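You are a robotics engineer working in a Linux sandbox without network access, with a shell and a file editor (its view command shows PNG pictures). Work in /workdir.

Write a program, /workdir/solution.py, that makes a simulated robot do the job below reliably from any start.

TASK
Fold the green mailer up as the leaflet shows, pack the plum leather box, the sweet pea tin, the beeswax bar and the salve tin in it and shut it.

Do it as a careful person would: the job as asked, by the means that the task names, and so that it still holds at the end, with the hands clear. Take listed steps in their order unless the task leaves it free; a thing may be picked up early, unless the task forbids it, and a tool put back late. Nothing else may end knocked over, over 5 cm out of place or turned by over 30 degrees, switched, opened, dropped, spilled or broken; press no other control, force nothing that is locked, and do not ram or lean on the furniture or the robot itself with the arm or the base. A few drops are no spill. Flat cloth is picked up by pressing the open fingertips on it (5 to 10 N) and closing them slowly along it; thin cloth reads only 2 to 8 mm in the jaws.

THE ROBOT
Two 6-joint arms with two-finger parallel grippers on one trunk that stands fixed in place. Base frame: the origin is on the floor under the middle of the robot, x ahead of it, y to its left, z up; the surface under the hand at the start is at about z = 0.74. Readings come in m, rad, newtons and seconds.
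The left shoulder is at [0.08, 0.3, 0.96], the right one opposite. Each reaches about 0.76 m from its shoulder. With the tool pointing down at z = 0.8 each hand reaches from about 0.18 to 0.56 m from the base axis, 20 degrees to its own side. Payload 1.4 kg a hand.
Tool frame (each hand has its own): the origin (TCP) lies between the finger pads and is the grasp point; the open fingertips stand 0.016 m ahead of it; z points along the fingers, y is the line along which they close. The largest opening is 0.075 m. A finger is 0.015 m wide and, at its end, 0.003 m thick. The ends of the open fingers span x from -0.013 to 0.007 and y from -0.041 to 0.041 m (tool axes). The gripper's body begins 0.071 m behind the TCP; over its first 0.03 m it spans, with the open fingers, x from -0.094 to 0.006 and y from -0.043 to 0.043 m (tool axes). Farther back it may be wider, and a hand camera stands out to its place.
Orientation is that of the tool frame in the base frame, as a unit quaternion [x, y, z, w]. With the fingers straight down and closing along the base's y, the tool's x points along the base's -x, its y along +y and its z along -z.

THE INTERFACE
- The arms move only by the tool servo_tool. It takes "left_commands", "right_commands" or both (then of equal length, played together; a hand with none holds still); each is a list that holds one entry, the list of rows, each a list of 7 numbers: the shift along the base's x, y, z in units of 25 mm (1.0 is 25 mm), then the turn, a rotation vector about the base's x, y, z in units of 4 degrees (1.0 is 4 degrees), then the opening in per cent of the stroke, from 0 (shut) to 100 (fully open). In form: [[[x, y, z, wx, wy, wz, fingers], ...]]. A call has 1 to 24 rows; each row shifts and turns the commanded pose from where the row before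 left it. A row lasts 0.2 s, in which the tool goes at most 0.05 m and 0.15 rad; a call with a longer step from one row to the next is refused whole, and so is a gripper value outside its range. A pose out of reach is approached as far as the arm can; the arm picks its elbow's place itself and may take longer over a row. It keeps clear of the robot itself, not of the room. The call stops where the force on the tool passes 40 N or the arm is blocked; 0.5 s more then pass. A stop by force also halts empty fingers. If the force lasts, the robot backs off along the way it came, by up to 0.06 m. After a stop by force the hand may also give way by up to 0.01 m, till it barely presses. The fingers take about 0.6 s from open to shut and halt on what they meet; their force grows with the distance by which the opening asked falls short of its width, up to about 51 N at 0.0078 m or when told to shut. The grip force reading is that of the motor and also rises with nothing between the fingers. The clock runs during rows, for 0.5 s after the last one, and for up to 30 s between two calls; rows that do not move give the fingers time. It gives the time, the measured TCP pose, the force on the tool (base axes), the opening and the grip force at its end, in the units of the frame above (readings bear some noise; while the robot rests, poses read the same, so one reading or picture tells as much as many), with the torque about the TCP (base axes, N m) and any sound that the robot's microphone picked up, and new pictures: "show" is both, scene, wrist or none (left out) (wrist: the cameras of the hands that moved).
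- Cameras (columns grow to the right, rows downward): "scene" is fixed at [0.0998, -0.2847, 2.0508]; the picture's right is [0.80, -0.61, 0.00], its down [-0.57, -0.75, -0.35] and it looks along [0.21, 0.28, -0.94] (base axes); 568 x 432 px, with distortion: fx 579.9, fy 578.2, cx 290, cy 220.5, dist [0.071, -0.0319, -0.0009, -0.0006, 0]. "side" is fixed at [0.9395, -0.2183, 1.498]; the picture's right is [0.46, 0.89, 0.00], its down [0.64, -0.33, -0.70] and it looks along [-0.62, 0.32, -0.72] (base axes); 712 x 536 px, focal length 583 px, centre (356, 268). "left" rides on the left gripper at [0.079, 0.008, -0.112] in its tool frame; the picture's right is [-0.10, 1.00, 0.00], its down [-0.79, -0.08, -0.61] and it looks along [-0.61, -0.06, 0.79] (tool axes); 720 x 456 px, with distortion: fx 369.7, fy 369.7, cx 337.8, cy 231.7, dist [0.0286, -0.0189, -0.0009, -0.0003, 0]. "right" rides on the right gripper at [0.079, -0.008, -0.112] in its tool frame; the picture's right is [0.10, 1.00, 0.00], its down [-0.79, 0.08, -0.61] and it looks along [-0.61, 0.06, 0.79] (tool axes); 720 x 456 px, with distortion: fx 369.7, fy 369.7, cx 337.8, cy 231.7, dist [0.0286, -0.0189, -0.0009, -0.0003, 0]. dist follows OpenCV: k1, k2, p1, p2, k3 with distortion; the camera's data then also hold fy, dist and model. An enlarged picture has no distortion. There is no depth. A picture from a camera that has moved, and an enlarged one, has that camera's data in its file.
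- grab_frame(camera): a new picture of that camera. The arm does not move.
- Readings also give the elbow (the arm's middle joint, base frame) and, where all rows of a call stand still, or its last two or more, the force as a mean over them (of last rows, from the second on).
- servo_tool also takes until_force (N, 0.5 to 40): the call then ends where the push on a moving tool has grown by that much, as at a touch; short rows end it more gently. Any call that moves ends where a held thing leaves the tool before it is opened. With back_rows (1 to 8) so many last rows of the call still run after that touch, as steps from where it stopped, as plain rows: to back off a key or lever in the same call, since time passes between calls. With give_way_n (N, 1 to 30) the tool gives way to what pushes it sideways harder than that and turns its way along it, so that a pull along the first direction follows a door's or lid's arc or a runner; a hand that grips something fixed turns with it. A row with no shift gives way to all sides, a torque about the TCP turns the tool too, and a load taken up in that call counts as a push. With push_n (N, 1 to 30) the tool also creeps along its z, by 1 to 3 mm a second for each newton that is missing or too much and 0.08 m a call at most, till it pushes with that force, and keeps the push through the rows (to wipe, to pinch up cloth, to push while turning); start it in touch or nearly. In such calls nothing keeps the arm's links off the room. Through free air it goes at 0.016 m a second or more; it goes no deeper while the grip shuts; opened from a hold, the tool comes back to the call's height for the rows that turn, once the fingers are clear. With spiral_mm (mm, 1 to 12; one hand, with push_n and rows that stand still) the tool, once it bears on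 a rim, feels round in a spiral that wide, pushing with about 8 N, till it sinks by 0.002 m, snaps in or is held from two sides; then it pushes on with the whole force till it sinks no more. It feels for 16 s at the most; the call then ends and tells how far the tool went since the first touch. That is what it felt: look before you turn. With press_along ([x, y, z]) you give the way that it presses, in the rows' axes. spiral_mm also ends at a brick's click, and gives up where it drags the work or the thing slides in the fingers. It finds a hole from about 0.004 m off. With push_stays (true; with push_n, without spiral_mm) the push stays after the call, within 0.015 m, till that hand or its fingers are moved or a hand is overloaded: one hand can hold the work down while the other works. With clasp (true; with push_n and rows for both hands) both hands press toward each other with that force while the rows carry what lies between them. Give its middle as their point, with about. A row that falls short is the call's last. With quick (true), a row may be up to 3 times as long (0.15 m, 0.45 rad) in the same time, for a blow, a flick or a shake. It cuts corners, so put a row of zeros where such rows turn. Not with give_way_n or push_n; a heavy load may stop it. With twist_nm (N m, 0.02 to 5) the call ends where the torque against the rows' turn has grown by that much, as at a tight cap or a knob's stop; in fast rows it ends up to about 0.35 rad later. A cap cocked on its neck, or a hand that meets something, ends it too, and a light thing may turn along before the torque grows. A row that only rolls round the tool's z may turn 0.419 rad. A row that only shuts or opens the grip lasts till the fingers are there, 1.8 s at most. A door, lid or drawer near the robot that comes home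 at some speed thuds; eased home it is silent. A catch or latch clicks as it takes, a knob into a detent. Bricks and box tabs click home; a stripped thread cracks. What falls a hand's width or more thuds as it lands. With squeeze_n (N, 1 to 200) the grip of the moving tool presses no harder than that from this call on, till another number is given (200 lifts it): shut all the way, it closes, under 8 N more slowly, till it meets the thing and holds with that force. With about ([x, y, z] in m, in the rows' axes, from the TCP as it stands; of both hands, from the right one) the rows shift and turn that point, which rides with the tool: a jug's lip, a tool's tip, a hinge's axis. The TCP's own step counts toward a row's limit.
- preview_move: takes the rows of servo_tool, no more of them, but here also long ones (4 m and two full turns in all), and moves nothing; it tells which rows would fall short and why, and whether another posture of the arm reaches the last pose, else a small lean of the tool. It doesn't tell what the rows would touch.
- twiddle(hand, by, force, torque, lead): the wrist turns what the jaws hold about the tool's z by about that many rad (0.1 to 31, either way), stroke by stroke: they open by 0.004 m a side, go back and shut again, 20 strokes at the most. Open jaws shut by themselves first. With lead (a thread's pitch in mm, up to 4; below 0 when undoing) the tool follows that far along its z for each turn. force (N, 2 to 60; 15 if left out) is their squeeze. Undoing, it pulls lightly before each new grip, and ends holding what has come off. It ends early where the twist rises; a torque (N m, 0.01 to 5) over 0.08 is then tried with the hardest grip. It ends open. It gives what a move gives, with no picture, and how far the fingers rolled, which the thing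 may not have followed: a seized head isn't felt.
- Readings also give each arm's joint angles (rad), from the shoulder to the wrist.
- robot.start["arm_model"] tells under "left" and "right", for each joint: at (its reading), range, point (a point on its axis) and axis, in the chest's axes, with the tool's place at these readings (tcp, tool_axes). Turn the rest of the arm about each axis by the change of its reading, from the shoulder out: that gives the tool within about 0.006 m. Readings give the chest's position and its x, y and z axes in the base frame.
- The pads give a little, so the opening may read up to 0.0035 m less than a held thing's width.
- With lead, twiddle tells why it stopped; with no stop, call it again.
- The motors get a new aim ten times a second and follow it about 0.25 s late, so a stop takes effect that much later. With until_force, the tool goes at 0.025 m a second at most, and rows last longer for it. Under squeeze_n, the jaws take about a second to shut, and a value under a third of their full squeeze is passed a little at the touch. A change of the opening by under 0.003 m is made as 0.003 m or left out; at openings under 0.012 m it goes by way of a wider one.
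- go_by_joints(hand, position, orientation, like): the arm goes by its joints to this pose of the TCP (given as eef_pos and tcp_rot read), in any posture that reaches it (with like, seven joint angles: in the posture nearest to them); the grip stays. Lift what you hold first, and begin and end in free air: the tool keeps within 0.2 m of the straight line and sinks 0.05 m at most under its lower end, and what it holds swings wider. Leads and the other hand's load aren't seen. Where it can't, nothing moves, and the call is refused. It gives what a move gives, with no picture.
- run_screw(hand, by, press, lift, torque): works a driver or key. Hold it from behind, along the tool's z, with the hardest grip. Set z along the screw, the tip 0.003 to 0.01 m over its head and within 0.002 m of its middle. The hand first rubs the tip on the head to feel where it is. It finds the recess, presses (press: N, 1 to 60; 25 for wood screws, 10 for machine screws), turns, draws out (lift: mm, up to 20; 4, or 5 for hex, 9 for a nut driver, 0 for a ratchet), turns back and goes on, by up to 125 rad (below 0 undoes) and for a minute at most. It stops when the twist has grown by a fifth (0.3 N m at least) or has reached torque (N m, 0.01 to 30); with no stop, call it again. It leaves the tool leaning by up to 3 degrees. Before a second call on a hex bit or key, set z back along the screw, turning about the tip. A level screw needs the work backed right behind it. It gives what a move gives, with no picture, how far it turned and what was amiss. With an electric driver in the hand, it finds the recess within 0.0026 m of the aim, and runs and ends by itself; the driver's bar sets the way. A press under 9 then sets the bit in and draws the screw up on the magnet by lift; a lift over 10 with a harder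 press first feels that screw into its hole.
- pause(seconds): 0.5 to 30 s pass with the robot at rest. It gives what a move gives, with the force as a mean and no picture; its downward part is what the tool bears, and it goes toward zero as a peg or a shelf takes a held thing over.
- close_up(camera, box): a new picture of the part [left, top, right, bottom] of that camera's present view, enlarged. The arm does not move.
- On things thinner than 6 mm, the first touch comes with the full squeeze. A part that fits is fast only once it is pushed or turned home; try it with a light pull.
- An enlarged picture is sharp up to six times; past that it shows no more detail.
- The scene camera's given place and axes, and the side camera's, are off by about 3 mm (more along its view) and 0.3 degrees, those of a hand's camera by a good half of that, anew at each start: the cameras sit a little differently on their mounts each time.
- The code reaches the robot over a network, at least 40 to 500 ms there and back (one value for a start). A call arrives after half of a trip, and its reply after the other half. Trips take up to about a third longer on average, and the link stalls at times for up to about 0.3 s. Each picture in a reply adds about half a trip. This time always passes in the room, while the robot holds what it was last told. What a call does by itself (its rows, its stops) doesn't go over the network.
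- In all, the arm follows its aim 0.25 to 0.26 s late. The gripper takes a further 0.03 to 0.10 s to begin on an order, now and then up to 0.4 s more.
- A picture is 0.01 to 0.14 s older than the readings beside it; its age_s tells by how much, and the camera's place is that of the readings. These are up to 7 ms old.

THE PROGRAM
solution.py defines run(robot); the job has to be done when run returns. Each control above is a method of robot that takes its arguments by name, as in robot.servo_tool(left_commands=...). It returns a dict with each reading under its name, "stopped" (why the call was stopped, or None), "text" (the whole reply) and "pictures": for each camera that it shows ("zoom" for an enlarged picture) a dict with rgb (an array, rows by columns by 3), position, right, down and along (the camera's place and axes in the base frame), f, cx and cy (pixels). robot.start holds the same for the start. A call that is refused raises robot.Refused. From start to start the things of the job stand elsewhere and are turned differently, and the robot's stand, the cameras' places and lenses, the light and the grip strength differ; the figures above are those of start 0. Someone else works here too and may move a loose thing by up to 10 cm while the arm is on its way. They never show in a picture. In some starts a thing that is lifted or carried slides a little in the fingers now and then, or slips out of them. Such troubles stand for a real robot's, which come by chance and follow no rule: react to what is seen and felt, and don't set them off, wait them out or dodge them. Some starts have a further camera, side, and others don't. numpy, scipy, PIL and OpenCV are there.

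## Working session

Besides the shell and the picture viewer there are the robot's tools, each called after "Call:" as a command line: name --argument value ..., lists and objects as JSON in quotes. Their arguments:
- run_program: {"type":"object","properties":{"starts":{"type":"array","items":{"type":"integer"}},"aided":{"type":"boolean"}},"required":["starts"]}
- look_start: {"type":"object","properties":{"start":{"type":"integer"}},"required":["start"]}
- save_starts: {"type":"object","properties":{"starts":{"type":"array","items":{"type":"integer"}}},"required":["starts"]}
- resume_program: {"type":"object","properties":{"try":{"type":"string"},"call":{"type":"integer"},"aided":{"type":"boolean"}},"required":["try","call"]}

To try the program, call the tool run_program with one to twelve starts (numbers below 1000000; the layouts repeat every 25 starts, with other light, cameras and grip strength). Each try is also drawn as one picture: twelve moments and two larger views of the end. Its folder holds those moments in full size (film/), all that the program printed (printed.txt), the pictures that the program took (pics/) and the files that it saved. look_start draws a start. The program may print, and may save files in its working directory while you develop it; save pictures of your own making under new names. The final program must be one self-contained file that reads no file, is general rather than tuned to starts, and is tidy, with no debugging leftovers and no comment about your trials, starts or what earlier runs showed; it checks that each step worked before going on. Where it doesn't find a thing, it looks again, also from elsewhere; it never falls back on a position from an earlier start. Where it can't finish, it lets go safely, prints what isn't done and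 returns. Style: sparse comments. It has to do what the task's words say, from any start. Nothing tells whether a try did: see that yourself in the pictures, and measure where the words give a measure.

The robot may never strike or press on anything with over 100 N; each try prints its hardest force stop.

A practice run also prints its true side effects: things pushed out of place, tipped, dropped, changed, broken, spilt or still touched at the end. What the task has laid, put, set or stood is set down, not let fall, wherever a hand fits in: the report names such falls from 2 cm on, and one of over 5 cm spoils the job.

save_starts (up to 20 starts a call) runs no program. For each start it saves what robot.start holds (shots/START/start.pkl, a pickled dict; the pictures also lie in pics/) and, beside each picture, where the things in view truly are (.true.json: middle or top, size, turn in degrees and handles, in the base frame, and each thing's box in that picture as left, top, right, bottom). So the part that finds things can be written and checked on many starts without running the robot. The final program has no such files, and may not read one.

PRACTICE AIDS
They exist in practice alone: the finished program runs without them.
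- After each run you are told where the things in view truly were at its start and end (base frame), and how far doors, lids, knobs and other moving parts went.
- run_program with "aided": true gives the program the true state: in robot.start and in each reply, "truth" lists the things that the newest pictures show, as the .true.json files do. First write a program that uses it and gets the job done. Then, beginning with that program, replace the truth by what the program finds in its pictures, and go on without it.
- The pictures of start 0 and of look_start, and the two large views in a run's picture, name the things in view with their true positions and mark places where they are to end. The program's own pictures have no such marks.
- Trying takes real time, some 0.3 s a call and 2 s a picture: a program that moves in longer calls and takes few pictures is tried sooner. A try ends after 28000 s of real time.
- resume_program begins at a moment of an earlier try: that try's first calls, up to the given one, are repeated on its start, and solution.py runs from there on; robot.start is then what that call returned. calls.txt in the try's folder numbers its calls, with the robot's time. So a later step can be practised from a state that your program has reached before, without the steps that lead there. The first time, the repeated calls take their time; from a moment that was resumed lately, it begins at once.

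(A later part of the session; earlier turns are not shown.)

```bash
cd /workdir; cat src/e_motion.py src/f_sight.py src/k_job.py src/x_base.py
```

```text
FLEX, BACKLASH = mm(1.3, 1.3, 1.3, 9, 14, 10), mm(2.7, 0.7, 0, 2.2, 1.8, 1.8)
FRICTION, FRICTION_RISE = mm(6.3, 9.5, 1, 9, 9, 9), mm(1.5, 1.6, 3.5, 6, 9, 6)
WRIST_LAG = np.array([0, 0, 0, 0.8, 0.8, 0.8])


def loads(hand, q, push, contact=TIP):
    """Torque on each joint from the arm's weight and from the fingertips' push."""
    T, points, axes = joint_frames(hand, q)
    masses = ((1.4, points[1:3].mean(0), 2), (1.0, points[2:4].mean(0), 3), (0.45, points[4], 4), (0.9, apply(T, (-0.03, 0, -0.09)), 6))
    weight = sum(9.81 * mass * np.cross(centre - points, axes)[:, 2] * (np.arange(6) < joints) for mass, centre, joints in masses)
    return weight - give(hand, q, push, contact) * STIFFNESS


def slack(load, way):
    """How far each link stands from where its motor reads."""
    return FLEX * load + BACKLASH * np.clip(4 * load - way * np.maximum(1 - np.abs(4 * load), 0), -1, 1)


class Aim:
    """A wanted true tool pose, with the jaws' opening and the force that the fingertips are to exert."""

    def __init__(self, T, gap=None, push=(0, 0, 0), rows=0.01):
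        self.T, self.gap, self.push, self.rows = T, gap, np.array(push, float), rows


class Arm:
    """Turns wanted poses into commands that allow for the joints' offsets, friction and softness."""

    contact = TIP

    def __init__(self, hand, reading, belief):
        self.hand, self.belief = hand, belief
        self.read(reading)
        self.restart(STROKE)

    def read(self, reading):
        self.q = np.delete(reading[self.hand + '_joint angles'], 2)
        self.gap = reading[self.hand + '_finger_gap']
        self.force = np.array(reading[self.hand + '_ft_force'])

    def restart(self, gap):
        self.way, self.trim, self.push = np.zeros(6), np.zeros(6), np.zeros(3)
        self.wanted, self.path = self.q, self.links
        self.sent, self.aim = joint_frames(self.hand, self.q)[0], Aim(self.T, gap)

    @property
    def links(self):
        return self.q + slack(loads(self.hand, self.q, self.push, self.contact), self.way)

    @property
    def T(self):
        return self.belief.tool(self.hand, self.links)

    def command(self, aim):
        """The joint angles that are wanted, and those to be asked for."""
        q = self.belief.joints(self.hand, aim.T)
        moved, load = q - self.path, loads(self.hand, q, aim.push, self.contact)
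        self.way = np.clip(self.way + moved / 0.002, -1, 1)
        self.trim = self.trim * np.exp(-np.abs(moved) / 0.03)
        self.path, self.wanted, self.aim, self.push = q, q - slack(load, self.way), aim, aim.push
        return q, self.wanted + self.way * (FRICTION + FRICTION_RISE * np.abs(load)) + self.trim + give(self.hand, q, aim.push, self.contact)

    def correct(self):
        """Lean on each joint that has stuck short of its place."""
        miss = self.wanted - self.q
        off = np.abs(miss) > np.array([1.5, 1.5, 1.5, 3, 3, 8]) / 1000
        turned = off & (np.sign(miss) != self.way)
        self.trim = np.where(turned, 0, self.trim + off * np.clip(miss, -0.012, 0.012))
        self.way = np.where(off, np.sign(miss), self.way)

    def follow(self, aims):
        """The poses to ask for, with a lead for the wrist, which lags behind the other joints."""
        first = self.path
        path, asked = (np.array(part) for part in zip(*map(self.command, aims)))
        path = np.vstack([first, path, path[-1]])
        asked += WRIST_LAG * (path[2:] - path[:-2]) / 2
        return joint_frames(self.hand, np.clip(asked, Q_MIN + 0.01, Q_MAX - 0.01))[0]

    def rows_to(self, T, gap, n):
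        rows, self.sent = [row(self.sent, T, gap, n)] * n, T
        return rows


def row(A, B, gap, parts=1):
    shift, turn = (B[:3, 3] - A[:3, 3]) / 0.025, deg(rotvec(B[:3, :3] @ A[:3, :3].T)) / 4
    return [float(v) for v in (*shift / parts, *turn / parts, np.clip(100 * gap / STROKE, 0, 100))]


def spread(last, path, step, turn):
    """One aim a row along a list of aims, at an even pace."""
    aims = [last]
    for aim in path:
        aims.append(Aim(aim.T, aims[-1].gap if aim.gap is None else aim.gap, aim.push, aim.rows))
    lengths = [max(d / step, a / turn, np.linalg.norm(A.push - B.push) / 8, B.rows)
               for A, B in zip(aims, aims[1:]) for d, a in [distance(A.T, B.T)]]
    marks = np.r_[0, np.cumsum(lengths)]

    def at(share):
        k = min(np.searchsorted(marks, share * marks[-1] - 1e-9), len(lengths))
        A, B, t = aims[k - 1], aims[k], (share * marks[-1] - marks[k - 1]) / lengths[k - 1]
        return Aim(between(A.T, B.T, t), A.gap + t * (B.gap - A.gap), A.push + t * (B.push - A.push))

    return marks[-1], at


class Rig:
    def __init__(self, robot):
        self.robot, self.belief, self.clicks = robot, Belief(), 0
        self.arms = {hand: Arm(hand, robot.start, self.belief) for hand in HANDS}

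    def call(self, control, **arguments):
        reply = getattr(self.robot, control)(**arguments)
        self.clicks += ''.join(re.findall('heard:.*', reply['text'])).count('click')
        if 'left_joint angles' in reply:
            for arm in self.arms.values():
                arm.read(reply)
        return reply

    def move(self, paths, step=0.025, turn=0.11, rest=0, carrying=False, **options):
        """Take the hands together along their lists of aims."""
        saved = {hand: dict(vars(arm)) for hand, arm in self.arms.items()}
        paths = {hand: spread(self.arms[hand].aim, path, step, turn) for hand, path in paths.items()}
        count = int(np.ceil(max(length for length, _ in paths.values())))
        aims = {hand: [at(min(k / count, 1)) for k in range(1, count + rest + 2)] for hand, (_, at) in paths.items()}
        asked = {hand: self.arms[hand].follow(aims[hand]) for hand in paths}
        rows, sent, gaps = self.cut_up(asked, {hand: [aim.gap for aim in aims[hand]] for hand in paths})
        if not self.allowed(sent, saved):
            for hand, arm in self.arms.items():
                vars(arm).update(saved[hand])
            raise Failure('the arms would come too near each other')
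        done = 0
        while done < len(sent['left']):
            reply = self.call('servo_tool', **{hand + '_commands': [r[done:done + 24]] for hand, r in rows.items()}, **options)
            if not carrying and 'left the tool' in (reply['stopped'] or ''):
                done = min(done + int(re.search(r'\d+', reply['stopped'])[0]), len(sent['left']) - 1)
                for hand in paths:
                    self.arms[hand].sent = joint_frames(hand, self.arms[hand].q)[0]
                rows, sent, gaps = self.cut_up({hand: sent[hand][done:] for hand in paths}, {hand: gaps[hand][done:] for hand in paths})
                done = 0
            elif reply['stopped'] or 'out of reach' in reply['text']:
                for hand in paths:
                    self.realign(hand, reply['stopped'])
                raise Stopped(f"a hand was held up ({reply['stopped'] or 'out of reach'})")
            else:
                done += 24

    def cut_up(self, asked, gaps):
        """Rows that are short enough, with the poses and openings that they lead to."""
        rows, sent, openings = {hand: [] for hand in asked}, {hand: [] for hand in HANDS}, {hand: [] for hand in asked}
        for k in range(max(map(len, asked.values()))):
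            n = int(np.ceil(max(max(d / 0.049, a / 0.148, 1) for hand in asked for d, a in [distance(self.arms[hand].sent, asked[hand][k])])))
            for hand in asked:
                rows[hand] += self.arms[hand].rows_to(asked[hand][k], gaps[hand][k], n)
                openings[hand] += [gaps[hand][k]] * n
            for hand, arm in self.arms.items():
                sent[hand] += [arm.sent] * n
        return rows, {hand: np.array(poses) for hand, poses in sent.items()}, openings

    def allowed(self, sent, saved):
        """Where the way is tight, ask the robot whether it would follow it."""
        balls = {hand: body(hand, solve_joints(hand, poses), self.arms[hand].aim.gap, COARSE) for hand, poses in sent.items()}
        room = apart(*balls.values())
        for X, radii in balls.values():
            room = np.minimum(room, stand_room(X, radii))
        tight = [k for k in np.argsort(room)[:8] if room[k] < 0.012]
        if not tight:
            return True
        rows = {}
        for hand, poses in sent.items():
            picked = [saved[hand]['sent'], *poses[sorted({*tight, *range(0, max(tight), len(poses) // 15 + 1)})]]
            rows[hand + '_commands'] = [[row(A, B, self.arms[hand].aim.gap) for A, B in zip(picked, picked[1:])]]
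        return 'fall short' not in self.call('preview_move', **rows)['text']

    def realign(self, hand, stopped):
        arm = self.arms[hand]
        T = joint_frames(hand, arm.q)[0]
        if not stopped:
            with suppress(self.robot.Refused):
                self.call('go_by_joints', hand=hand, position=T[:3, 3].tolist(),
                          orientation=Rot.from_matrix(T[:3, :3]).as_quat().tolist())
        arm.restart(arm.aim.gap)
        arm.sent = T

    def settle(self, hands, within=0.002, tries=2):
        for _ in range(tries):
            late = [hand for hand in hands if distance(self.arms[hand].T, self.arms[hand].aim.T)[0] > within]
            if not late:
                return
            for hand in late:
                self.arms[hand].correct()
            self.move({hand: [self.arms[hand].aim] for hand in late})


class Sight(Rig):
    """Keeps the belief up to date from pictures."""

    def __init__(self, robot):
        super().__init__(robot)
        self.things, self.cargo, self.fixed, self.tables, self.home = {}, {}, {}, {}, None
        self.bounds = mm(280, 280, 440)

    def view(self, camera, picture):
        view = View(camera, picture, self.arms.get(camera))
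        self.belief.aim(view)
        balls = [body(hand, arm.links + self.belief[hand + ' joints'], arm.gap, FINE) for hand, arm in self.arms.items()]
        view.hide([(apply(self.belief.trunk, X[0]), radii) for X, radii in balls], list(self.things.values()))
        view.balance(self.tables.get(camera, TABLE_COLOUR))
        self.tables[camera] = view.table
        return view

    def grab(self, camera):
        return self.view(camera, self.call('grab_frame', camera=camera)['pictures'][camera])

    def zoom(self, camera, points):
        """An enlarged view of these points by a fixed camera."""
        whole = self.fixed[camera]
        uv, size = whole.project(points), np.array(whole.shape[::-1])
        half = np.clip((np.ptp(uv, axis=0) / size).max() + 0.06, 0.17, 1) * size / 2
        middle = np.clip((uv.min(0) + uv.max(0)) / 2, half, size - half)
        box = [int(v) for v in (*(middle - half), *(middle + half))]
        return self.view(camera, self.call('close_up', camera=camera, box=box)['pictures']['zoom'])

    def outline(self):
        return np.concatenate([apply(T, PANELS[name].spots[::6]) for name, T in self.belief.poses().items()])

    def look(self, cameras=None, folds=()):
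        """Refit the mailer to new pictures, after a search over the angles of the folds named."""
        views = [self.grab(camera) if camera in HANDS else self.zoom(camera, self.outline())
                 for camera in cameras or (*self.fixed, *HANDS)]
        return self.belief.refit(views, folds)


class Job(Packer):
    def find_mailer(self, views):
        belief = self.belief
        belief.set('place', (0.38, 0, 0), belief.first[belief.at['place']])
        if belief.search(views, 0.208, rad(45)) < 0.4:
            return False
        seen, found = sum(belief.fit(views).values())
        return found > max(40, 0.5 * seen)

    def lookouts(self, turn, lean, height, aside):
        """Clear poses from which the hands' cameras see the blank."""
        middle, space, aims = apply(self.belief.M, (0.03, 0, 0)), self.space(), {}
        for hand, s in SIDE.items():
            R = rot(EZ, -s * rad(turn)) @ DOWN @ rot(EY, rad(lean[0])) @ rot(EX, s * rad(lean[1]))
            wanted = middle + 0.11 * R[:, 0] * (1, 1, 0) + (0, s * aside, height)
            offsets = np.array(list(product(steps(-0.1, 0.1, 0.025), s * steps(0, 0.12, 0.03), (0, 0.03))))
            T = pose(R, wanted + offsets)
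            cost = space.cost(hand, T, SPAN, 0.012) + 1e3 * (s * (T[:, 1, 3] - middle[1] / 2) < 0.12)
            aims[hand] = Aim(T[(cost + 100 * np.linalg.norm(offsets, axis=1)).argmin()], SPAN)
            space = space.beside(hand, aims[hand].T, SPAN)
        return aims

    def survey(self):
        pictures = self.robot.start['pictures']
        self.fixed = {camera: self.view(camera, pictures[camera]) for camera in ('scene', 'side') if camera in pictures}
        if not self.find_mailer([self.fixed['scene']]):
            self.move({hand: [Aim(shifted(arm.T, 0.03 * EZ)), PARKED[hand]] for hand, arm in self.arms.items()})
            if not self.find_mailer([self.grab(camera) for camera in self.fixed]):
                raise Failure('the flat mailer was not found')
        else:
            self.belief.fit([self.view(camera, picture) for camera, picture in pictures.items() if camera != 'scene'])
        self.home = self.belief.M
        for arm in self.arms.values():
            arm.aim = Aim(arm.T, STROKE)
        for lookout in ((100, (10, 10), 0.1, 0.06), (30, (0, -14), 0.13, 0.08), (85, (-12, 0), 0.08, 0.03)):
            self.arrange(self.lookouts(*lookout))
            self.look(HANDS)


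import pickle, os, time, traceback
np.set_printoptions(suppress=True, precision=3, linewidth=200)
LOG = open('log.txt', 'w')
def log(*a):
    print(*a, file=LOG, flush=True)
SHORT = lambda k: k.replace('left ', 'L').replace('right ', 'R').replace(' wall', '').replace('wall ', '').replace('lid wing', 'wing').replace('front ear', 'fe').replace('back ear', 'be').replace('lid tuck', 'tuck').replace(' flap', '')
LONG = {SHORT(n): n for n in FOLDS}
ITEM_NAMES = ('plum leather box', 'sweet pea tin', 'beeswax bar', 'salve tin')
def tool(down, across):
    z = unit(down); x = unit(np.asarray(across, float) - z * (z @ across))
    return np.c_[x, np.cross(z, x), z]
class _P(pickle.Pickler):
    def persistent_id(s, o):
        if isinstance(o, type) and globals().get(o.__name__) is o: return o.__name__
class _U(pickle.Unpickler):
    def persistent_load(s, n): return globals()[n]
class X(Job):
    cheat = stepwise = False; fresh = ()
    def __init__(s, robot):
        s.n = 0; s.fing = {}; s.ang = {}; s.data = []; s.t = 0; s.trueM = None; s.true = {}; s.seen = set()
        super().__init__(robot)
        s.note(robot.start); log('wall clock', time.strftime('%X'))
    def note(s, r):
        for t in r.get('truth') or []:
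            s.true[t['name']] = t
            if 'now' in t and t['name'].startswith('green'): s.ang[SHORT(t['name'][13:])] = t['now']; s.seen.add(SHORT(t['name'][13:]))
            if t['name'] == 'green mailer': s.trueM = pose(rot(EZ, rad(t['yaw'] + 90)), t['centre'][:2] + [.74]); s.tilt = t['tilt']; s.truez = t['centre'][2]
    def true_things(s):
        for n in ITEM_NAMES:
            if n in s.true: t = s.true[n]; s.things[n] = pose(rot(EZ, rad(t['yaw'])), t['centre']), np.array(t['size']) / 2
    def show_truth(s, tag, belief=True):
        if s.trueM is None:
            log('  ', tag, s.n, f'{s.t:.0f}s', s.belief['place'], ' '.join(f'{SHORT(k)}:{v:.0f}' for k, v in s.belief.angles.items() if abs(v) > .6)); return
        b = s.belief.angles
        log('  ', tag, s.n, f'{s.t:.0f}s', 'dM', (apply(inv(s.M), s.trueM[:3, 3])[:2] * 1000).round(1).tolist(), round(deg(rotvec(s.trueM[:3, :3] @ s.M[:3, :3].T))[2], 1), f'tilt{s.tilt}' if s.tilt else '',
            ' '.join(f"{k}:{v:.0f}{'' if k in s.seen else '?'}" + (f'({b[LONG[k]]:.0f})' if k in LONG and abs(b[LONG[k]] - v) > 1.5 else '') for k, v in sorted(s.ang.items()) if abs(v) > .6 or k in LONG and abs(b[LONG[k]]) > 1.5))
        s.fresh, s.seen = s.seen, set()
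    def adopt(s):
        s.belief.set('place', (*s.trueM[:2, 3], heading(s.trueM)), [1e-3, 1e-3, .01])
        for k, v in s.ang.items():
            if k in LONG and (k in s.fresh or not s.cheat): s.belief.set(LONG[k], rad(v), .01)
    def look(s, cameras=None, folds=()):
        tally = super().look(cameras, folds)
        s.show_truth('LOOK ' + str(sum(tally.values()).astype(int).tolist()))
        if s.cheat: s.adopt()
        return tally
    def report(s):
        s.zoom('side' if 'side' in s.fixed else 'scene', s.outline()); s.show_truth('MID')
        for h, a in s.arms.items():
            if np.abs(a.aim.push).max() > .5 and a.aim.push[2] > -10:
                d = solve_joints(h, a.sent) - a.q
                fr = FRICTION + FRICTION_RISE * np.abs(loads(h, a.q, a.push)); tau = STIFFNESS * (d - a.way * fr); J = np.array([give(h, a.q, e) * STIFFNESS for e in np.eye(3)]); w = 1 / (STIFFNESS * fr)
                F = np.linalg.lstsq(J.T * w[:, None], tau * w, rcond=None)[0]
                log('      force', h, (F @ s.M[:3, :3]).round(1), 'ff', (a.aim.push @ s.M[:3, :3]).round(1))
    M = property(lambda s: s.belief.M)
    def checkpoint(s, name):
        d = dict(s.__dict__); d.pop('robot'); d['data'] = []
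        _P(open(f'ck_{name}.pkl', 'wb')).dump(d); log('CHECKPOINT', name, s.n, f't={s.t}', time.strftime('%X'), f'cpu {time.process_time():.0f}')
    @classmethod
    def restore(c, robot, f):
        s = c.__new__(c); s.__dict__.update(_U(open('/workdir/runs/' + f, 'rb')).load()); s.robot = robot; s.n0 = s.n
        for k, v in dict(cargo={}, clicks=0, home=s.M, bounds=mm(280, 280, 440)).items(): s.__dict__.setdefault(k, v)
        s.belief.__dict__.setdefault('locked', set())
        return s
    def rewind(s, run, n):
        s.n = n; s.note(s.robot.start)
        for h, a in s.arms.items():
            a.read(s.robot.start)
            D = [d for d in pickle.load(open(f'/workdir/runs/{run}/data.pkl', 'rb')) if d['h'] == h and d['n'] <= n]
            if D:
                d = D[-1]; a.restart(d['rows'][-1][6] * STROKE / 100); a.way, a.push = d['way'], d['push']; a.path = a.links
                a.aim = Aim(a.T, a.aim.gap, a.push); a.sent = joint_frames(h, d['cmd'])[0]
    def call(s, control, **k):
        before = {h: a.q.copy() for h, a in s.arms.items()}
        s.n += 1
        r = super().call(control, **k); s.t = r.get('time', s.t); s.note(r)
        if control == 'servo_tool':
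            extra = [l[:150] for l in r['text'].split('\n') if not l.startswith(('time', 'left_', 'right_', 'chest', 'left joints', 'right joints', 'truth', 'stopped')) and l]
            log(s.n, f'{s.t:.0f}s', *[f"{h[0]} {s.tip(h).round().astype(int).tolist()} e{((a.T[:3,3]-a.aim.T[:3,3])@s.M[:3,:3]*1000).round(0).astype(int).tolist()} F{a.force.round().astype(int).tolist()} g{a.gap*1000:.0f}" for h, a in s.arms.items() if h + '_commands' in k], (r['stopped'] or '')[:90], extra or '')
            for h, a in s.arms.items():
                if h + '_commands' in k:
                    s.data.append(dict(n=s.n, h=h, q=a.q, before=before[h], cmd=solve_joints(h, a.sent), wanted=a.wanted, way=a.way, push=a.aim.push, rows=k[h + '_commands'][0], F=a.force))
            pickle.dump(s.data, open('data.pkl', 'wb'))
        return r
    def tip(s, h):
        return (apply(inv(s.M) @ s.arms[h].T, (0, s.fing.get(h, 0) * s.arms[h].gap / 2, .016)) * 1000).round(1)
    def at(s, p, R, f=0, gap=.075, push=(0, 0, 0)):
        a = Aim(s.M @ pose(R, np.array(p) / 1000 - R @ np.array([0, f * gap / 2, .016])), gap, s.M[:3, :3] @ push); a.f = f
        return a
    def go(s, left=None, right=None, settle=False, **k):
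        P = {h: v if isinstance(v, list) else [v] for h, v in (('left', left), ('right', right)) if v is not None}
        for h, v in P.items():
            for a in v:
                s.fing[h] = getattr(a, 'f', 0)
                if joint_room(solve_joints(h, a.T)) < .02: log('   TIGHT', h, solve_joints(h, a.T))
        r = s.move(P, **k)
        if settle: s.settle(P)
        return r
def guard(f):
    def run(robot):
        try: f(robot)
        except Exception:
            log(traceback.format_exc()[-900:])
        log('END', time.strftime('%X'), f'cpu {time.process_time():.0f}')
    return run
```

```bash
cd /workdir; sed -n 1,300p src/g_work.py
```

```text
def facing(z, x):
    z = unit(z)
    x = unit(x - z * (z @ x))
    return np.c_[x, np.cross(z, x), z]


def by_tip(R, point, tip=TIP):
    return pose(R, point - R @ tip)


def upright(most):
    return ORIENTATIONS[-ORIENTATIONS[:, 2, 2] > np.cos(rad(most))]


def crease(fold, angle, rest):
    """About the torque that holds a crease at this angle."""
    return PANELS[fold].length * (0.75 + angle / 400) * min((angle - rest) / (12 + 0.8 * max(rest, 0)), 1)


def rest_after(angle):
    return 0.58 * (angle - 12)


DIRECTIONS = np.array([unit(d) for d in product((-1, -0.4, 0, 0.4, 1), repeat=3) if max(map(abs, d)) == 1])
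HOLD, CLAMP, BRIDGE, SQUEEZE, SPAN = 20, 14, 22, 28, 0.07
ROUTES = ((0.02, 12), (0.008, 150), (0.002, 150))
# Rolling a side: angles of its two top creases, the fingertip's place on the inner wall, tilt, push, drag, the outer finger's place.
ROLL = ((23, 9, 36, 11, 2, 0.5, 200), (30, 9, 26, 11, 3, 1, 200), (55, 9, 24, 11, 3.6, 0.5, 200), (80, 10, 24, 12, 4.3, 0.5, 200),
        (95, 18, 24, 12, 4.6, 1, 132), (93, 42, 29, 9, 4.3, 2, 126), (92, 62, 38, 4, 3.5, 2, 118), (90, 77, 46, 0, 3, 2, 115),
        (90, 84, 49, 0, 1, 1, 114))
STEPWISE = False
SIDES = {hand: [f'{hand} {name}' for name in ('outer', 'top', 'inner')] for hand in HANDS}
HOLDING = np.array([rot(EZ, rad(turn)) @ DOWN @ rot(EY, rad(lean)) for turn in range(0, 360, 30) for lean in (-12, 0, 12, 24)])
PARKED = {hand: Aim(pose(facing(-EZ, np.array([-0.5, s, 0])), (0.31, 0.3 * s, 0.93)), 0.04) for hand, s in SIDE.items()}


class Plan:
    """A stroke of one hand from a free entry on, with the pose in which the other hand holds the mailer down."""

    def __init__(self, cost, hand, entry, path, hold=None):
        self.cost, self.hand, self.entry, self.path, self.hold = cost, hand, entry, path, hold


class Key:
    """A moment of a stroke across a crease. The fingertip's place and its push are given outward and up."""

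    def __init__(self, state, tip, tilt, gap, push):
        self.state, self.tip, self.tilt, self.gap, self.push = state, np.array(tip), tilt, gap, push


def best_plan(plans, what, good=10):
    found = []
    for plan in filter(None, plans):
        found.append(plan)
        if plan.cost < good:
            break
    if not found:
        raise Failure(f'no hand can get at the {what}')
    return min(found, key=lambda plan: plan.cost)


class Hands(Sight):
    """Travel through free space, and holding the mailer down."""

    holding, firm, way_out = None, False, None

    def fences(self):
        """Boxes round the leaflet and the neighbouring workplace; an item that lies there shows that they end sooner."""
        for T, _ in self.things.values():
            x, y, _ = apply(inv(self.home), T[:3, 3])
            if x > 0.26 and abs(y) > 0.12:
                self.bounds[int(y > 0)] = min(self.bounds[int(y > 0)], abs(y) - 0.07)
            self.bounds[2] = max(self.bounds[2], 0.075 - y)
        right, left, far = self.bounds
        return [(self.home @ pose(rot(EY, rad(27)), (0.335, 0, 0)) @ pose(p=(0.1, (left - right) / 2, 0.1)), np.array([0.1, (left + right) / 2, 0.26])),
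                (self.home @ pose(p=(0.1, -0.2 - far, 0)), mm(400, 200, 150))]

    def space(self, changes=None, without=()):
        panels = {name: T for name, T in self.belief.poses(changes).items() if name not in without}
        return Space(panels, self.fences() + [box for name, box in self.things.items() if name not in without], self.cargo)

    def grips(self, hand):
        return self.holding == hand and self.firm

    def hold(self, hand, way_out, firm=True):
        self.let_go()
        self.holding, self.way_out, self.firm = hand, way_out, firm

    def room(self, hand, changes=None, without=(), alone=False):
        """The space of a working hand, beside the other one where that grips a wall or is to be parked."""
        other, space = OTHER[hand], self.space(changes, without)
        aim = self.arms[other].aim if self.grips(other) else PARKED[other] if alone else None
        return space.beside(other, aim.T, aim.gap, aim.push) if aim else space

    def ways(self, goals):
        """Clear ways for the hands, taken in the order given, or None."""
        now, ways, alone = {hand: arm.aim for hand, arm in self.arms.items()}, {}, self.space()
        for hand, goal in goals.items():
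            other, gap = now[OTHER[hand]], goal.gap
            space = alone.beside(OTHER[hand], other.T, other.gap, other.push)
            if space.cost(hand, goal.T[None], gap)[0] > alone.cost(hand, goal.T[None], gap)[0] + TIGHT:
                return None
            gaps = {now[hand].gap, gap}
            way = next(filter(None, (route(hand, now[hand].T, goal.T, gaps, space, *ask) for ask in ROUTES)), None)
            if not way:
                return None
            near = sum(space.cost(hand, np.array(way), max(gaps), extra) > 30 for extra in (0.018, 0.035))
            pace = 0.45 + 0.45 * np.max([np.pad(near, 2)[k:k + len(way)] for k in (1, 2, 3)], 0)
            ways[hand] = [Aim(T, gap if k > len(way) // 3 else now[hand].gap, rows=pace[k]) for k, T in enumerate(way)] + [goal]
            now[hand] = goal
        return ways

    def together(self, ways):
        balls = []
        for hand, way in ways.items():
            at = spread(self.arms[hand].aim, way, 0.045, 0.135)[1]
            balls.append(body(hand, solve_joints(hand, np.array([at(t).T for t in np.arange(1, 20) / 20])), STROKE, COARSE))
        return apart(*balls).min() > ARM_MARGIN

    def arrange(self, goals, last=False):
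        """Bring the hands to these aims through free space."""
        goals = {hand: goal for hand, goal in goals.items()
                 if max(*distance(self.arms[hand].aim.T, goal.T), abs(self.arms[hand].aim.gap - goal.gap)) > 1e-4}
        if not goals:
            return
        if self.holding in goals:
            self.let_go()
        ways = self.ways(goals) or len(goals) > 1 and self.ways(dict(reversed(goals.items())))
        if not ways:
            if last:
                raise Failure('there is no clear way for the hands')
            self.arrange({hand: PARKED[hand] for hand in HANDS if hand in goals or not self.grips(hand)}, True)
            return self.arrange(goals, True)
        for batch in [ways] if len(ways) > 1 and self.together(ways) else [dict([way]) for way in ways.items()]:
            self.move(batch, 0.045, 0.135, carrying=bool(self.cargo))

    def way_off(self, hand, T, gap, space):
        """The nearest free pose to which a hand gets straight from where it touches."""
        lengths = np.arange(0.007, 0.08, 0.007)
        poses = pose(p=DIRECTIONS[:, None] * lengths[:, None]) @ T
        pierced = space.pierced(hand, np.concatenate([[[T]] * len(poses), poses], 1), gap)
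        best = np.argsort(space.cost(hand, poses[:, 1], gap, 0.009) + 1e4 * pierced[:, 3])[:36]
        poses = poses[best]
        cost = space.cost(hand, poses.reshape(-1, 4, 4), gap, 0.009).reshape(poses.shape[:2]) + 1e4 * pierced[best]
        total = np.cumsum(cost, 1) / 4 + 6 * cost + 400 * lengths + 3 * (poses[:, -1:, :3, 3] - T[:3, 3]) @ T[:3, 2] / lengths[-1]
        return poses[:, 2:].reshape(-1, 4, 4)[total[:, 2:].argmin()]

    def holder(self, hand, names, spaces, points, pushes):
        """The best pose in which an open hand holds the mailer down against these pushes, its lack of room and its drawbacks."""
        M, poses = self.belief.M, self.belief.poses()
        grid = np.array([(x, y, CARD) for x in np.arange(-0.05, 0.26, 0.025) for y in np.arange(-0.224, 0.23, 0.032)])
        T = M @ by_tip(HOLDING[None], grid[:, None]).reshape(-1, 4, 4)
        if self.holding == hand:
            T = np.r_[T, [self.arms[hand].aim.T]]
        for jaw in (1, -1):
            tips = T[:, :3] @ (0, jaw * SPAN / 2, TIP[2], 1)
            T = T[np.min([PANELS[name].beyond(apply(inv(poses[name]), tips)[:, :2]) for name in names], 0) < -0.009]
        twist = np.abs(np.cross(T[:, None, :3, 3] - points, pushes)[..., 2]).max(1)
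        wish = (twist / 0.12) ** 2 + (deg(np.arccos(-T[:, 2, 2])) / 8) ** 2 + 4 * np.any(T != self.arms[hand].aim.T, (1, 2))
        strokes = np.stack([pose(p=0.03 * EZ) @ T] + [T] * len(spaces), 1)
        best, worst = choose(hand, strokes, [Station(spaces[0], SPAN)] + [Station(space, SPAN, -HOLD * EZ) for space in spaces], wish)
        return T[best], worst, wish[best]

    def held(self, cost, hand, entry, path, states, supports=('floor',)):
        """The plan for a stroke through these states with a hold by the other hand, or None."""
        if self.grips(OTHER[hand]):
            return Plan(cost, hand, entry, path)
        spaces = [self.space(state).beside(hand, aim.T, aim.gap, aim.push) for state, aim in zip(states, path)]
        points, pushes = np.array([apply(aim.T, TIP) for aim in path]), np.array([aim.push for aim in path])
        hold, tight, drawback = self.holder(OTHER[hand], supports, spaces, points, pushes)
        log('   plan', hand, round(cost), round(tight), round(drawback, 1), (apply(inv(self.belief.M), hold[:3, 3]) * 1000).round())
        return Plan(cost + tight + drawback, hand, entry, path, hold) if tight < TIGHT else None

    def begin(self, plan, force=HOLD):
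        """Go to the plan's entry, hold the mailer down, look from close by and move the plan to where the mailer is seen."""
        other, before, goals = OTHER[plan.hand], self.belief.M, {plan.hand: plan.entry}
        if plan.hold is None:
            if not self.grips(other):
                goals = {other: PARKED[other], **goals}
        elif self.holding != other or np.any(plan.hold != self.arms[other].aim.T):
            goals[other] = Aim(shifted(plan.hold, 0.03 * EZ), SPAN)
        self.arrange(goals)
        if plan.hold is not None and self.holding != other:
            self.arrange({other: Aim(shifted(plan.hold, 0.03 * EZ), SPAN)})
            self.move({other: [Aim(shifted(plan.hold, 0.009 * EZ))]}, 0.012)
            self.touch({other: [Aim(plan.hold), Aim(plan.hold, SPAN, -2 * EZ, 3), Aim(plan.hold, SPAN, -force * EZ)]})
            self.hold(other, 0.03 * EZ, False)
        self.look([plan.hand])
        change = self.belief.M @ inv(before)
        return [Aim(change @ aim.T, aim.gap, change[:3, :3] @ aim.push) for aim in plan.path]

    def touch(self, paths):
        """A slow move into contact; a force stop at the first touch is no harm."""
        try:
            self.move(paths, 0.003)
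        except Stopped:
            self.move(paths, 0.002)

    def let_go(self):
        hand = self.holding
        if hand:
            T, self.holding = self.arms[hand].aim.T, None
            if self.arms[hand].aim.gap < 0.005:
                self.move({hand: [Aim(T, push=-EZ / 2)]})
                self.arms[hand].contact = TIP
                self.move({hand: [Aim(T, min(self.arms[hand].gap + 0.024, STROKE))]}, squeeze_n=200)
                self.move({hand: [Aim(shifted(T, self.way_out))]}, 0.018)
            else:
                self.move({hand: [Aim(T, push=-2 * EZ), Aim(shifted(T, 0.005 * EZ), rows=1.5), Aim(shifted(T, self.way_out))]}, 0.02)
            self.arms[hand].contact = TIP

    def creased(self, state):
        for fold, angle in state.items():
            self.belief.set(fold, max(self.belief[fold][0], rad(rest_after(angle))), rad(4 + angle / 25))


class Work(Hands):
    """The strokes that fold the card."""

    def edge_keys(self, fold, name, spot, way, finger, angles, force, depth, tilt, gap, bend=()):
        """Keys that push a panel's edge up; force, depth, tilt and gap are tables over the angle."""
        keys, start, sunk = [], angles[0], None
        for angle in angles:
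            state = {fold: angle, **{other: max(self.belief.angles[other], min(0.8 * (angle - start), most)) for other, most in zip(bend, (24, 11))}}
            edge = apply(panel_poses(np.eye(4), {**self.belief.angles, **state})[name], spot)
            u, z, sunk = edge @ way, edge[2], min(edge[2], 0.015) if sunk is None else sunk
            push, deep, lean, wide = (np.interp(angle, *table) for table in (force, depth, tilt, gap))
            need = crease(fold, angle, start)
            lift = max((need - push * z) / max(u - PANELS[fold].point @ way, 0.01), -0.3 * push)
            deep, lean = max(deep / 1000, sunk), rad(lean)
            u += (finger < 0) * (0.003 + 0.107 * deep) - deep * np.sin(lean)
            keys.append(Key(state, (u, max(z - deep * np.cos(lean), 0)), deg(lean), wide / 1000, (-push, lift)))
        return keys

    def plan_across(self, hand, way, finger, keys, places, leans, touched, supports=('floor',), signs=(1, -1)):
        """The best stroke through the keys by the outer (1) or the inner (-1) finger.

        Places along the crease and pairs of first and last sideways leans come with what each costs."""
        M, first = self.belief.M, keys[0]
        out, along = M[:3, :3] @ way, M[:3, :3] @ np.cross(EZ, way)
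        keys = [Key(first.state, first.tip + offset, first.tilt, first.gap, (0, 0)) for offset in ((0.011, 0.035), (0.011, 0))] + keys
        shares = np.clip((np.array([max(key.state.values()) + sum(key.state.values()) for key in keys]) - 50) / 90, 0, 1)
        strokes, wish = [], []
        for (place, dislike), sign, (start, end, strain) in product(places, signs, leans):
            strokes.append([])
            wish.append(dislike + strain)
            for key, share in zip(keys, shares):
                lean = start + share * (end - start)
                R = rot(along, rad(key.tilt)) @ rot(out, rad(lean)) @ facing(-EZ, sign * along)
                tip = TIP + (0.006 * np.clip(-sign * lean / 4, -1, 1) * (1 - share), finger * sign * key.gap / 2, 0)
                strokes[-1].append(by_tip(R, M[:3, 3] + key.tip[0] * out + place * along + key.tip[1] * EZ, tip))
        pushes = [key.push[0] * out + key.push[1] * EZ for key in keys]
        stations = [Station(self.room(hand, key.state, touched * (k > 1)), key.gap, push) for k, (key, push) in enumerate(zip(keys, pushes))]
        best, worst = choose(hand, np.array(strokes), stations, wish)
        log('   across', hand, round(worst), round(wish[best], 1), str(list(product(places, signs, leans))[best]).replace('np.float64', ''))
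        if worst < TIGHT:
            entry, *path = (Aim(T, key.gap, push) for T, key, push in zip(strokes[best], keys, pushes))
            return self.held(worst + wish[best], hand, entry, path, [key.state for key in keys[1:]], supports)

    def meet(self, plan, force=HOLD):
        """Set a finger against the edge; returns the rest of the stroke, moved to where the edge was felt."""
        hand, (beside, edge, *arc) = plan.hand, self.begin(plan, force)
        out = unit(beside.T[:3, 3] - edge.T[:3, 3])
        down = -2 * EZ * (apply(beside.T, TIP)[2] < TABLE_Z + 0.006)
        self.move({hand: [Aim(shifted(beside.T, 0.008 * EZ))]}, 0.012)
        self.settle([hand], 0.004)
        self.touch({hand: [Aim(beside.T, push=down)]})
        if not down.any():
            return [edge, *arc]
        self.move({hand: [Aim(edge.T, push=0.75 * down), Aim(edge.T, push=edge.push + down / 2)]}, 0.005)
        miss = self.arms[hand].T[:3, 3] - edge.T[:3, 3]
        log('   miss', (miss @ self.belief.M[:3, :3] * 1000).round(1))
        if abs(miss @ out) < 0.011:
            return [Aim(shifted(aim.T, miss), aim.gap, aim.push) for aim in arc]

    def leave(self, hand, out):
        T = self.arms[hand].aim.T
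        self.move({hand: [Aim(shifted(T, d * out + h * EZ)) for d, h in ((0.003, 0), (0.014, 0.012), (0.014, 0.03))]}, 0.015)

    def plan_pry(self, hand, wall):
        ear, way = f'{hand} {wall} ear', SIDE[hand] * EY
        keys = self.edge_keys(ear, ear, 0.1666 * way, way, 1, steps(0, 44, 9), ((0, 44), (5, 4.4)), ([0], [0]), ([0], [5]), ([0], [50]))
        places = [(SIDE[hand] * PANELS[wall].axis[1] * x, 0) for x in mm(88, 96, 104)]
        return self.plan_across(hand, way, 1, keys, places, [(a, a, (a / 3) ** 2) for a in range(-12, 13, 4)], [ear], ('floor', wall))

    def pry(self, plan):
        """Lift a flat panel by the friction of a finger pad against its edge."""
        arc = self.meet(plan)
        if arc and STEPWISE:
            for aim in arc:
                self.move({plan.hand: [aim]}, 0.009)
                self.report()
        elif arc:
            self.move({plan.hand: arc}, 0.009)
            self.report()
        self.leave(plan.hand, SIDE[plan.hand] * self.belief.M[:3, 1])

    def plan_grip(self, hand):
```

```bash
cd /workdir; sed -n 301,541p src/g_work.py
```

```text
        """A grip on the front wall, from its present slant to upright."""
        M, s, now = self.belief.M, SIDE[hand], self.belief.angles['front']
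        axis, angles = (PANELS['front'].point, EY), steps(max(now, min(now + 25, 62)), 87, 12)
        strokes, wish = [], []
        for y, lean in product((45, 60, 75), (8, 16, 24)):
            upright = by_tip(rot(EX, -s * rad(lean)) @ facing(-EZ, s * EY), mm(-66.5, s * y, 41))
            arc = [hinge(*axis, rad(a - 90)) @ upright for a in angles]
            first = by_tip(arc[0][:3, :3], apply(hinge(*axis, rad(now - 90)) @ upright, TIP))
            strokes.append(M @ [shifted(first, -0.05 * first[:3, 2]), first, *arc])
            wish.append(((y - 60) / 10) ** 2 + ((lean - 16) / 5) ** 2)
        stations = [Station(self.room(hand, None, without, True), 0.04) for without in ([], ['front'])]
        stations += [Station(self.space({'front': a}, ['front']), 0, -CLAMP * EZ * (a > 86)) for a in angles]
        best, worst = choose(hand, np.array(strokes), stations, wish)
        log('   grip', hand, round(worst), best)
        if worst < TIGHT:
            entry, first, *arc = strokes[best]
            return Plan(worst, hand, Aim(entry, 0.04), [Aim(first, 0.04)] + [Aim(T, 0, -3 * EZ) for T in arc])

    def grip_front(self, plan):
        """Grip the front wall and stand it upright; this hand then holds the mailer."""
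        hand, (first, shut, *arc) = plan.hand, self.begin(plan)
        self.move({hand: [Aim(shifted(first.T, -0.03 * first.T[:3, 2]))]}, 0.012)
        self.settle([hand], 0.004)
        self.move({hand: [first]}, 0.012)
        self.move({hand: [Aim(first.T, 0.018), Aim(shut.T, 0, -EZ, 3)]}, rest=2, squeeze_n=40)
        self.let_go()
        self.move({hand: arc + [Aim(arc[-1].T, 0, -CLAMP * EZ)]}, 0.008, 0.06)
        self.hold(hand, -0.045 * arc[-1].T[:3, 2])
        self.belief.set('front', rad(87), rad(3))

    def plan_bridge(self, hand):
        """The open fingers' slanted edges laid across both ears of one side, which holds the front and the back upright."""
        s, ear, now = SIDE[hand], f'{hand} back ear', self.belief.angles['back']
        angles, ears, gap = steps(now, 92, 10), [ear, f'{hand} front ear'], 0.066
        frames = [self.belief.poses({'back': a})[ear] for a in angles]
        options, strokes = list(product((36, 40, 45, 50), (-0.01, 0, 0.012), (-10, 0, 10))), []
        for lean, along, turn in options:
            R = self.belief.M[:3, :3] @ rot(EZ, rad(turn)) @ rot(EX, -s * rad(lean)) @ facing(-EZ, -s * EY)
            bar = SLANT + along * unit((-88, 0, -73)) + EY * np.sign(R[:, 1] @ self.belief.M[:3, 0]) * (gap / 2 + 0.0025)
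            path = [by_tip(R, apply(frame, mm(129.5, s * 134, 1.4)), bar) for frame in frames]
            strokes.append([shifted(path[0], 0.03 * EZ), *path])
        pushes = [-crease('back', a, now - 3) / 0.029 * frame[:3, 0] for a, frame in zip(angles, frames)]
        stations = [Station(self.room(hand), gap)] + [Station(self.room(hand, {'back': a}, ears), gap, push) for a, push in zip(angles, pushes)]
        stations[-1].push = -BRIDGE * EZ
        best, worst = choose(hand, np.array(strokes), stations, [((lean - 41) / 4) ** 2 + (along / 0.008) ** 2 + (turn / 4) ** 2 for lean, along, turn in options])
        log('   bridge', hand, round(worst), options[best])
        if worst < TIGHT:
            entry, *path = strokes[best]
            return Plan(worst, hand, Aim(entry, gap), [Aim(T, gap, push) for T, push in zip(path, pushes)])

    def bridge(self, plan):
        hand, path = plan.hand, self.begin(plan)
        self.arms[hand].contact = SLANT
        self.move({hand: [Aim(shifted(path[0].T, 0.008 * EZ))]}, 0.012)
        self.settle([hand], 0.004)
        self.move({hand: path + [Aim(path[-1].T, push=-BRIDGE * EZ, rows=3)]}, 0.006)
        self.report()
        self.hold(hand, 0.03 * EZ)
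        for wall in ('front', 'back'):
            self.belief.set(wall, rad(91), rad(2))

    def plan_flap(self, hand, force=4.5, tilt=5):
        outer, top, inner = SIDES[hand]
        way = SIDE[hand] * EY
        keys = self.edge_keys(outer, inner, 0.2483 * way, way, 1, (0, 4, 9, 16, 24, 33, 44, 56), ((10, 35, 60), (force, 2.8, 1.5)),
                              ((24, 56), (0, 12)), ([0], [tilt]), ([0], [60]), (top, inner))
        leans = [(-SIDE[hand] * a, -SIDE[hand] * b, (a / 3) ** 2 + ((b - a) / 12) ** 2) for a in range(-4, 13, 4) for b in range(-8, 33, 8)]
        return self.plan_across(hand, way, 1, keys, [(x, 0) for x in mm(-16, -8, 0, 8, 16)], leans, SIDES[hand])

    def plan_side(self, hand):
        outer, top, inner = SIDES[hand]
        way = SIDE[hand] * EY
        keys = self.edge_keys(outer, inner, 0.2483 * way, way, -1, steps(self.belief.angles[outer], 80, 12), ((35, 60), (2.2, 1.4)),
                              ([0], [24]), ([0], [11]), ((35, 70), (52, 70)), (top, inner))
        for first, second, radius, tilt, force, drag, outside in ROLL:
            state = {outer: 90, top: first, inner: second}
            frame = panel_poses(np.eye(4), state)[inner]
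            tip = apply(frame, (0.1831 + radius / 1000) * way)
            u, push = tip @ way + 0.003 * (first < 70), force * frame[:3, 2] + drag * frame[:3, :3] @ way
            keys.append(Key(state, (u, tip[2]), tilt, min(outside / 1000 - u, 0.07), (min(push @ way, 0), push[2])))
        places = [(-SIDE[hand] * x, ((x - 0.012) / 0.008) ** 2) for x in mm(4, 12, 20)]
        leans = [(-SIDE[hand] * a, -SIDE[hand] * b, ((b - a) / 12) ** 2 + ((b - 42) / 3) ** 2) for a in range(0, 33, 8) for b in (39, 42, 45)]
        return self.plan_across(hand, way, -1, keys, places, leans, [outer, top, inner, f'{hand} front ear', f'{hand} back ear'], signs=[SIDE[hand]])

    def roll_side(self, plan):
        """Pry a side up, roll its inner wall over and squeeze it home; this hand then grips the side."""
        hand, arc = plan.hand, self.meet(plan)
        out = SIDE[hand] * self.belief.M[:3, 1]
        if not arc:
            return self.leave(hand, out)
        self.move({hand: arc[:-4]}, 0.012)
        self.report()
        self.move({hand: arc[-4:]}, 0.007)
        self.report()
        return self.seat(hand)

    def pinch(self, hand, squeeze):
        """Shut the jaws on a side wall; returns the pose into which the wall has drawn them."""
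        arm, across = self.arms[hand], self.belief.M[:3, 1]
        self.move({hand: [Aim(arm.aim.T, 0)]}, rest=2, squeeze_n=squeeze)
        return shifted(arm.aim.T, across * ((arm.T - arm.aim.T)[:3, 3] @ across))

    def seat(self, hand):
        """Pinch a rolled side shut and press its tabs home with the palm; this hand then grips the side."""
        arm, clicks = self.arms[hand], self.clicks
        for squeeze, force in ((40, 24), (50, 30)):
            T = self.pinch(hand, squeeze)
            self.report()
            low = shifted(T, (TABLE_Z + 0.075 - apply(T, PALM)[2]) * EZ)
            arm.contact = PALM
            self.move({hand: [Aim(T, 0, rows=2), Aim(low, 0, -10 * EZ, 4), Aim(low, 0, -force * EZ, 5)]}, 0.004, rest=2, squeeze_n=6)
            self.report()
            if self.clicks >= clicks + 2:
                break
            self.move({hand: [Aim(low, 0, -2 * EZ), Aim(T, 0, rows=2)]})
        self.move({hand: [Aim(low, 0, -CLAMP * EZ, 3)]}, squeeze_n=30)
        self.hold(hand, 0.075 * EZ)
        for name in SIDES[hand]:
            self.belief.set(name, rad(90), rad(1))
        return self.clicks > clicks

    def plan_astride(self, hand, height, leans, places):
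        """The open jaws lowered over a folded side wall."""
        options = list(product(leans, places))
        poses = self.belief.M @ np.array([by_tip(rot(EY, -rad(lean)) @ DOWN, mm(x, SIDE[hand] * 104.5, height)) for lean, x in options])
        strokes = np.stack([pose(p=(92 - height) / 1000 * EZ) @ poses, poses, poses], 1)
        stations = [Station(self.room(hand), 0.036), Station(self.room(hand, None, SIDES[hand]), 0.036),
                    Station(self.space(None, SIDES[hand] + [f'{hand} wing']), 0.01, -CLAMP * EZ)]
        best, worst = choose(hand, strokes, stations, [leans.index(lean) + places.index(x) for lean, x in options])
        log('   astride', hand, round(worst), options[best])
        if worst < TIGHT:
            return Plan(worst, hand, Aim(strokes[best, 0], 0.036), [Aim(poses[best], 0.036)])

    def lower_astride(self, plan):
        hand, (aim,) = plan.hand, self.begin(plan)
        self.move({hand: [Aim(shifted(aim.T, (plan.entry.T - plan.path[0].T)[:3, 3] - 0.01 * EZ), rows=2), aim]}, 0.012)

    def grip_side(self, hand):
        """Hold the box by a side wall."""
        if self.holding != hand:
            self.let_go()
            self.lower_astride(best_plan([self.plan_astride(hand, 42, (42, 34, 50, 26, 58), (-12, -24, 0, -36))], 'side wall'))
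            T = self.pinch(hand, 35)
            self.move({hand: [Aim(T, 0, -CLAMP * EZ, 3)]})
            self.hold(hand, 0.05 * EZ)

    def plan_hoist(self, hand, wall, angle):
        M, s, angles = self.belief.M, SIDE[hand], steps(self.belief.angles[wall], angle, 12)
        turns = np.array([hinge(PANELS[wall].point, PANELS[wall].axis, rad(a)) for a in angles])
        options = list(product((1, -1), range(-8, 49, 8)))
        grips = [by_tip(rot(EX, -s * rad(lean)) @ facing(-EZ, x * EY), mm(-100 * PANELS[wall].axis[1], s * (133 - lean / 6), 3.3 + 0.1 * abs(lean)))
                 for x, lean in options]
        strokes = np.array([M @ turns[0] @ np.concatenate([[shifted(T, 0.04 * EZ)], inv(turns[0]) @ turns @ T]) for T in grips])
        stations = [Station(self.room(hand, alone=True), STROKE)]
        stations += [Station(self.room(hand, {wall: a}, [f'{hand} {wall} ear'], True), 0.064) for a in angles]
        best, worst = choose(hand, strokes, stations, [(lean / 12) ** 2 for _, lean in options])
        log('   hoist', hand, wall, angle, round(worst), options[best])
        if worst < TIGHT:
            entry, *path = strokes[best]
            return Plan(worst, hand, Aim(entry, STROKE), [Aim(T, STROKE, -1.3 * EZ) for T in path])

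    def hoist(self, plan):
        """Start a wall's fold by taking its raised ear by both edges and turning it; returns the way it went."""
        hand, (grip, *arc) = plan.hand, self.begin(plan)
        self.move({hand: [Aim(shifted(grip.T, 0.022 * EZ))]}, 0.012)
        self.settle([hand], 0.003)
        self.move({hand: [Aim(shifted(grip.T, 0.007 * EZ))]}, 0.008)
        self.touch({hand: [Aim(grip.T, push=-EZ)]})
        self.move({hand: [Aim(grip.T, 0, -EZ)]}, rest=2, squeeze_n=SQUEEZE)
        self.hold(hand, -0.058 * grip.T[:3, 2])
        if self.arms[hand].gap < 0.05:
            return self.let_go()
        self.move({hand: [Aim(aim.T, 0, aim.push) for aim in arc]}, 0.01, 0.08)
        self.way_out = -0.058 * arc[-1].T[:3, 2]
        self.report()
        return arc

    def behind(self, hand, names, spot, frame):
        """Puts the shut fingers, however they are turned, against the panels' outer face with their tips at the spot."""
        centres, radii, jaws = FINE[hand]
        near = (jaws != 0) & (centres[:, 2] > -0.03)
        centres, radii = centres[near] - TIP, radii[near]

        def place(R):
            X = centres @ R.transpose(0, 2, 1) @ frame[:3, :3]
            flat = (X[..., :2] + spot[:2]).reshape(-1, 2)
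            over = np.min([PANELS[name].beyond(flat) for name in names], 0).reshape(X.shape[:2]) < 0.003
            sink = np.where(over, X[..., 2] + radii, 0).max(1)
            points = apply(frame, spot) - sink[:, None] * frame[:3, 2]
            return by_tip(R, points), (sink / 0.003) ** 2 + 8 * (1 + R[:, 2, 2]) ** 2 + 4 * (1 - R[:, :, 2] @ frame[:3, 2])

        return place

    def plan_push(self, hand, names, spots, states, supports=('floor',), press=0):
        frames = [self.belief.poses(state)[names[0]] for state in states]
        spots, stations, other = np.broadcast_to(spots, (len(states), 3)), [], OTHER[hand]
        for k, (state, frame, spot) in enumerate(zip(states, frames, spots)):
            fold, angle = next(iter(state.items()))
            lever = np.linalg.norm(np.cross(spot - PANELS[fold].point, PANELS[fold].axis))
            push = crease(fold, angle, states[0][fold]) / lever * frame[:3, 2] - press * (k == len(states) - 1) * EZ
            stations.append(Station(self.room(hand, state), 0, push, self.behind(hand, names, spot, frame)))
        path, worst = steer(hand, stations)
        for again in (True, False):
            if worst > TIGHT:
                log('   steer', hand, worst)
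                return None
            aims = [Aim(T, 0, station.push) for T, station in zip(path, stations)]
            plan = self.held(worst, hand, None, aims, states, supports)
            if plan:
                space = self.room(hand) if plan.hold is None else self.space().beside(other, plan.hold, SPAN, -HOLD * EZ)
                plan.entry, plan.states = Aim(self.way_off(hand, path[0], 0, space), 0), states
                return plan
            if again:
                points, pushes = np.array([T[:3, 3] for T in path]), np.array([station.push for station in stations])
                guess = [station.space.beside(hand, by_tip(facing(f[:3, 2] * 0.3 - EZ - 0.7 * SIDE[hand] * EY, -EX), p), 0)
                         for station, f, p in zip(stations, frames, points)]
                hold = self.holder(other, supports, guess, points, pushes)[0]
                for station in stations:
                    station.space = station.space.beside(other, hold, SPAN, -HOLD * EZ)
                path, worst = steer(hand, stations)

    def push(self, plan, press=0.0):
        """Fold through the plan's states with shut fingertips."""
        hand, path = plan.hand, self.begin(plan)
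        self.move({hand: path[:1]}, 0.008)
        if STEPWISE:
            for k in range(1, len(path), 2):
                self.move({hand: path[k:k + 2]}, 0.014)
                self.report()
        else:
            self.move({hand: path[1:]}, 0.014)
        last = path[-1]
        if press:
            self.move({hand: [Aim(last.T, 0, last.push + press * unit(last.push))]}, rest=1)
        self.report()
        fold = next(iter(plan.states[-1]))
        self.creased({fold: plan.states[-1][fold]})
        rests, other = self.belief.angles, self.arms[OTHER[hand]].aim
        back = [aim.T for aim, state in zip(path, plan.states) if state[fold] > rests[fold] - 25]
        off = self.way_off(hand, back[0], 0, self.space().beside(OTHER[hand], other.T, other.gap, other.push))
        self.move({hand: [Aim(T) for T in back[::-1] + [off]]}, 0.025)
```

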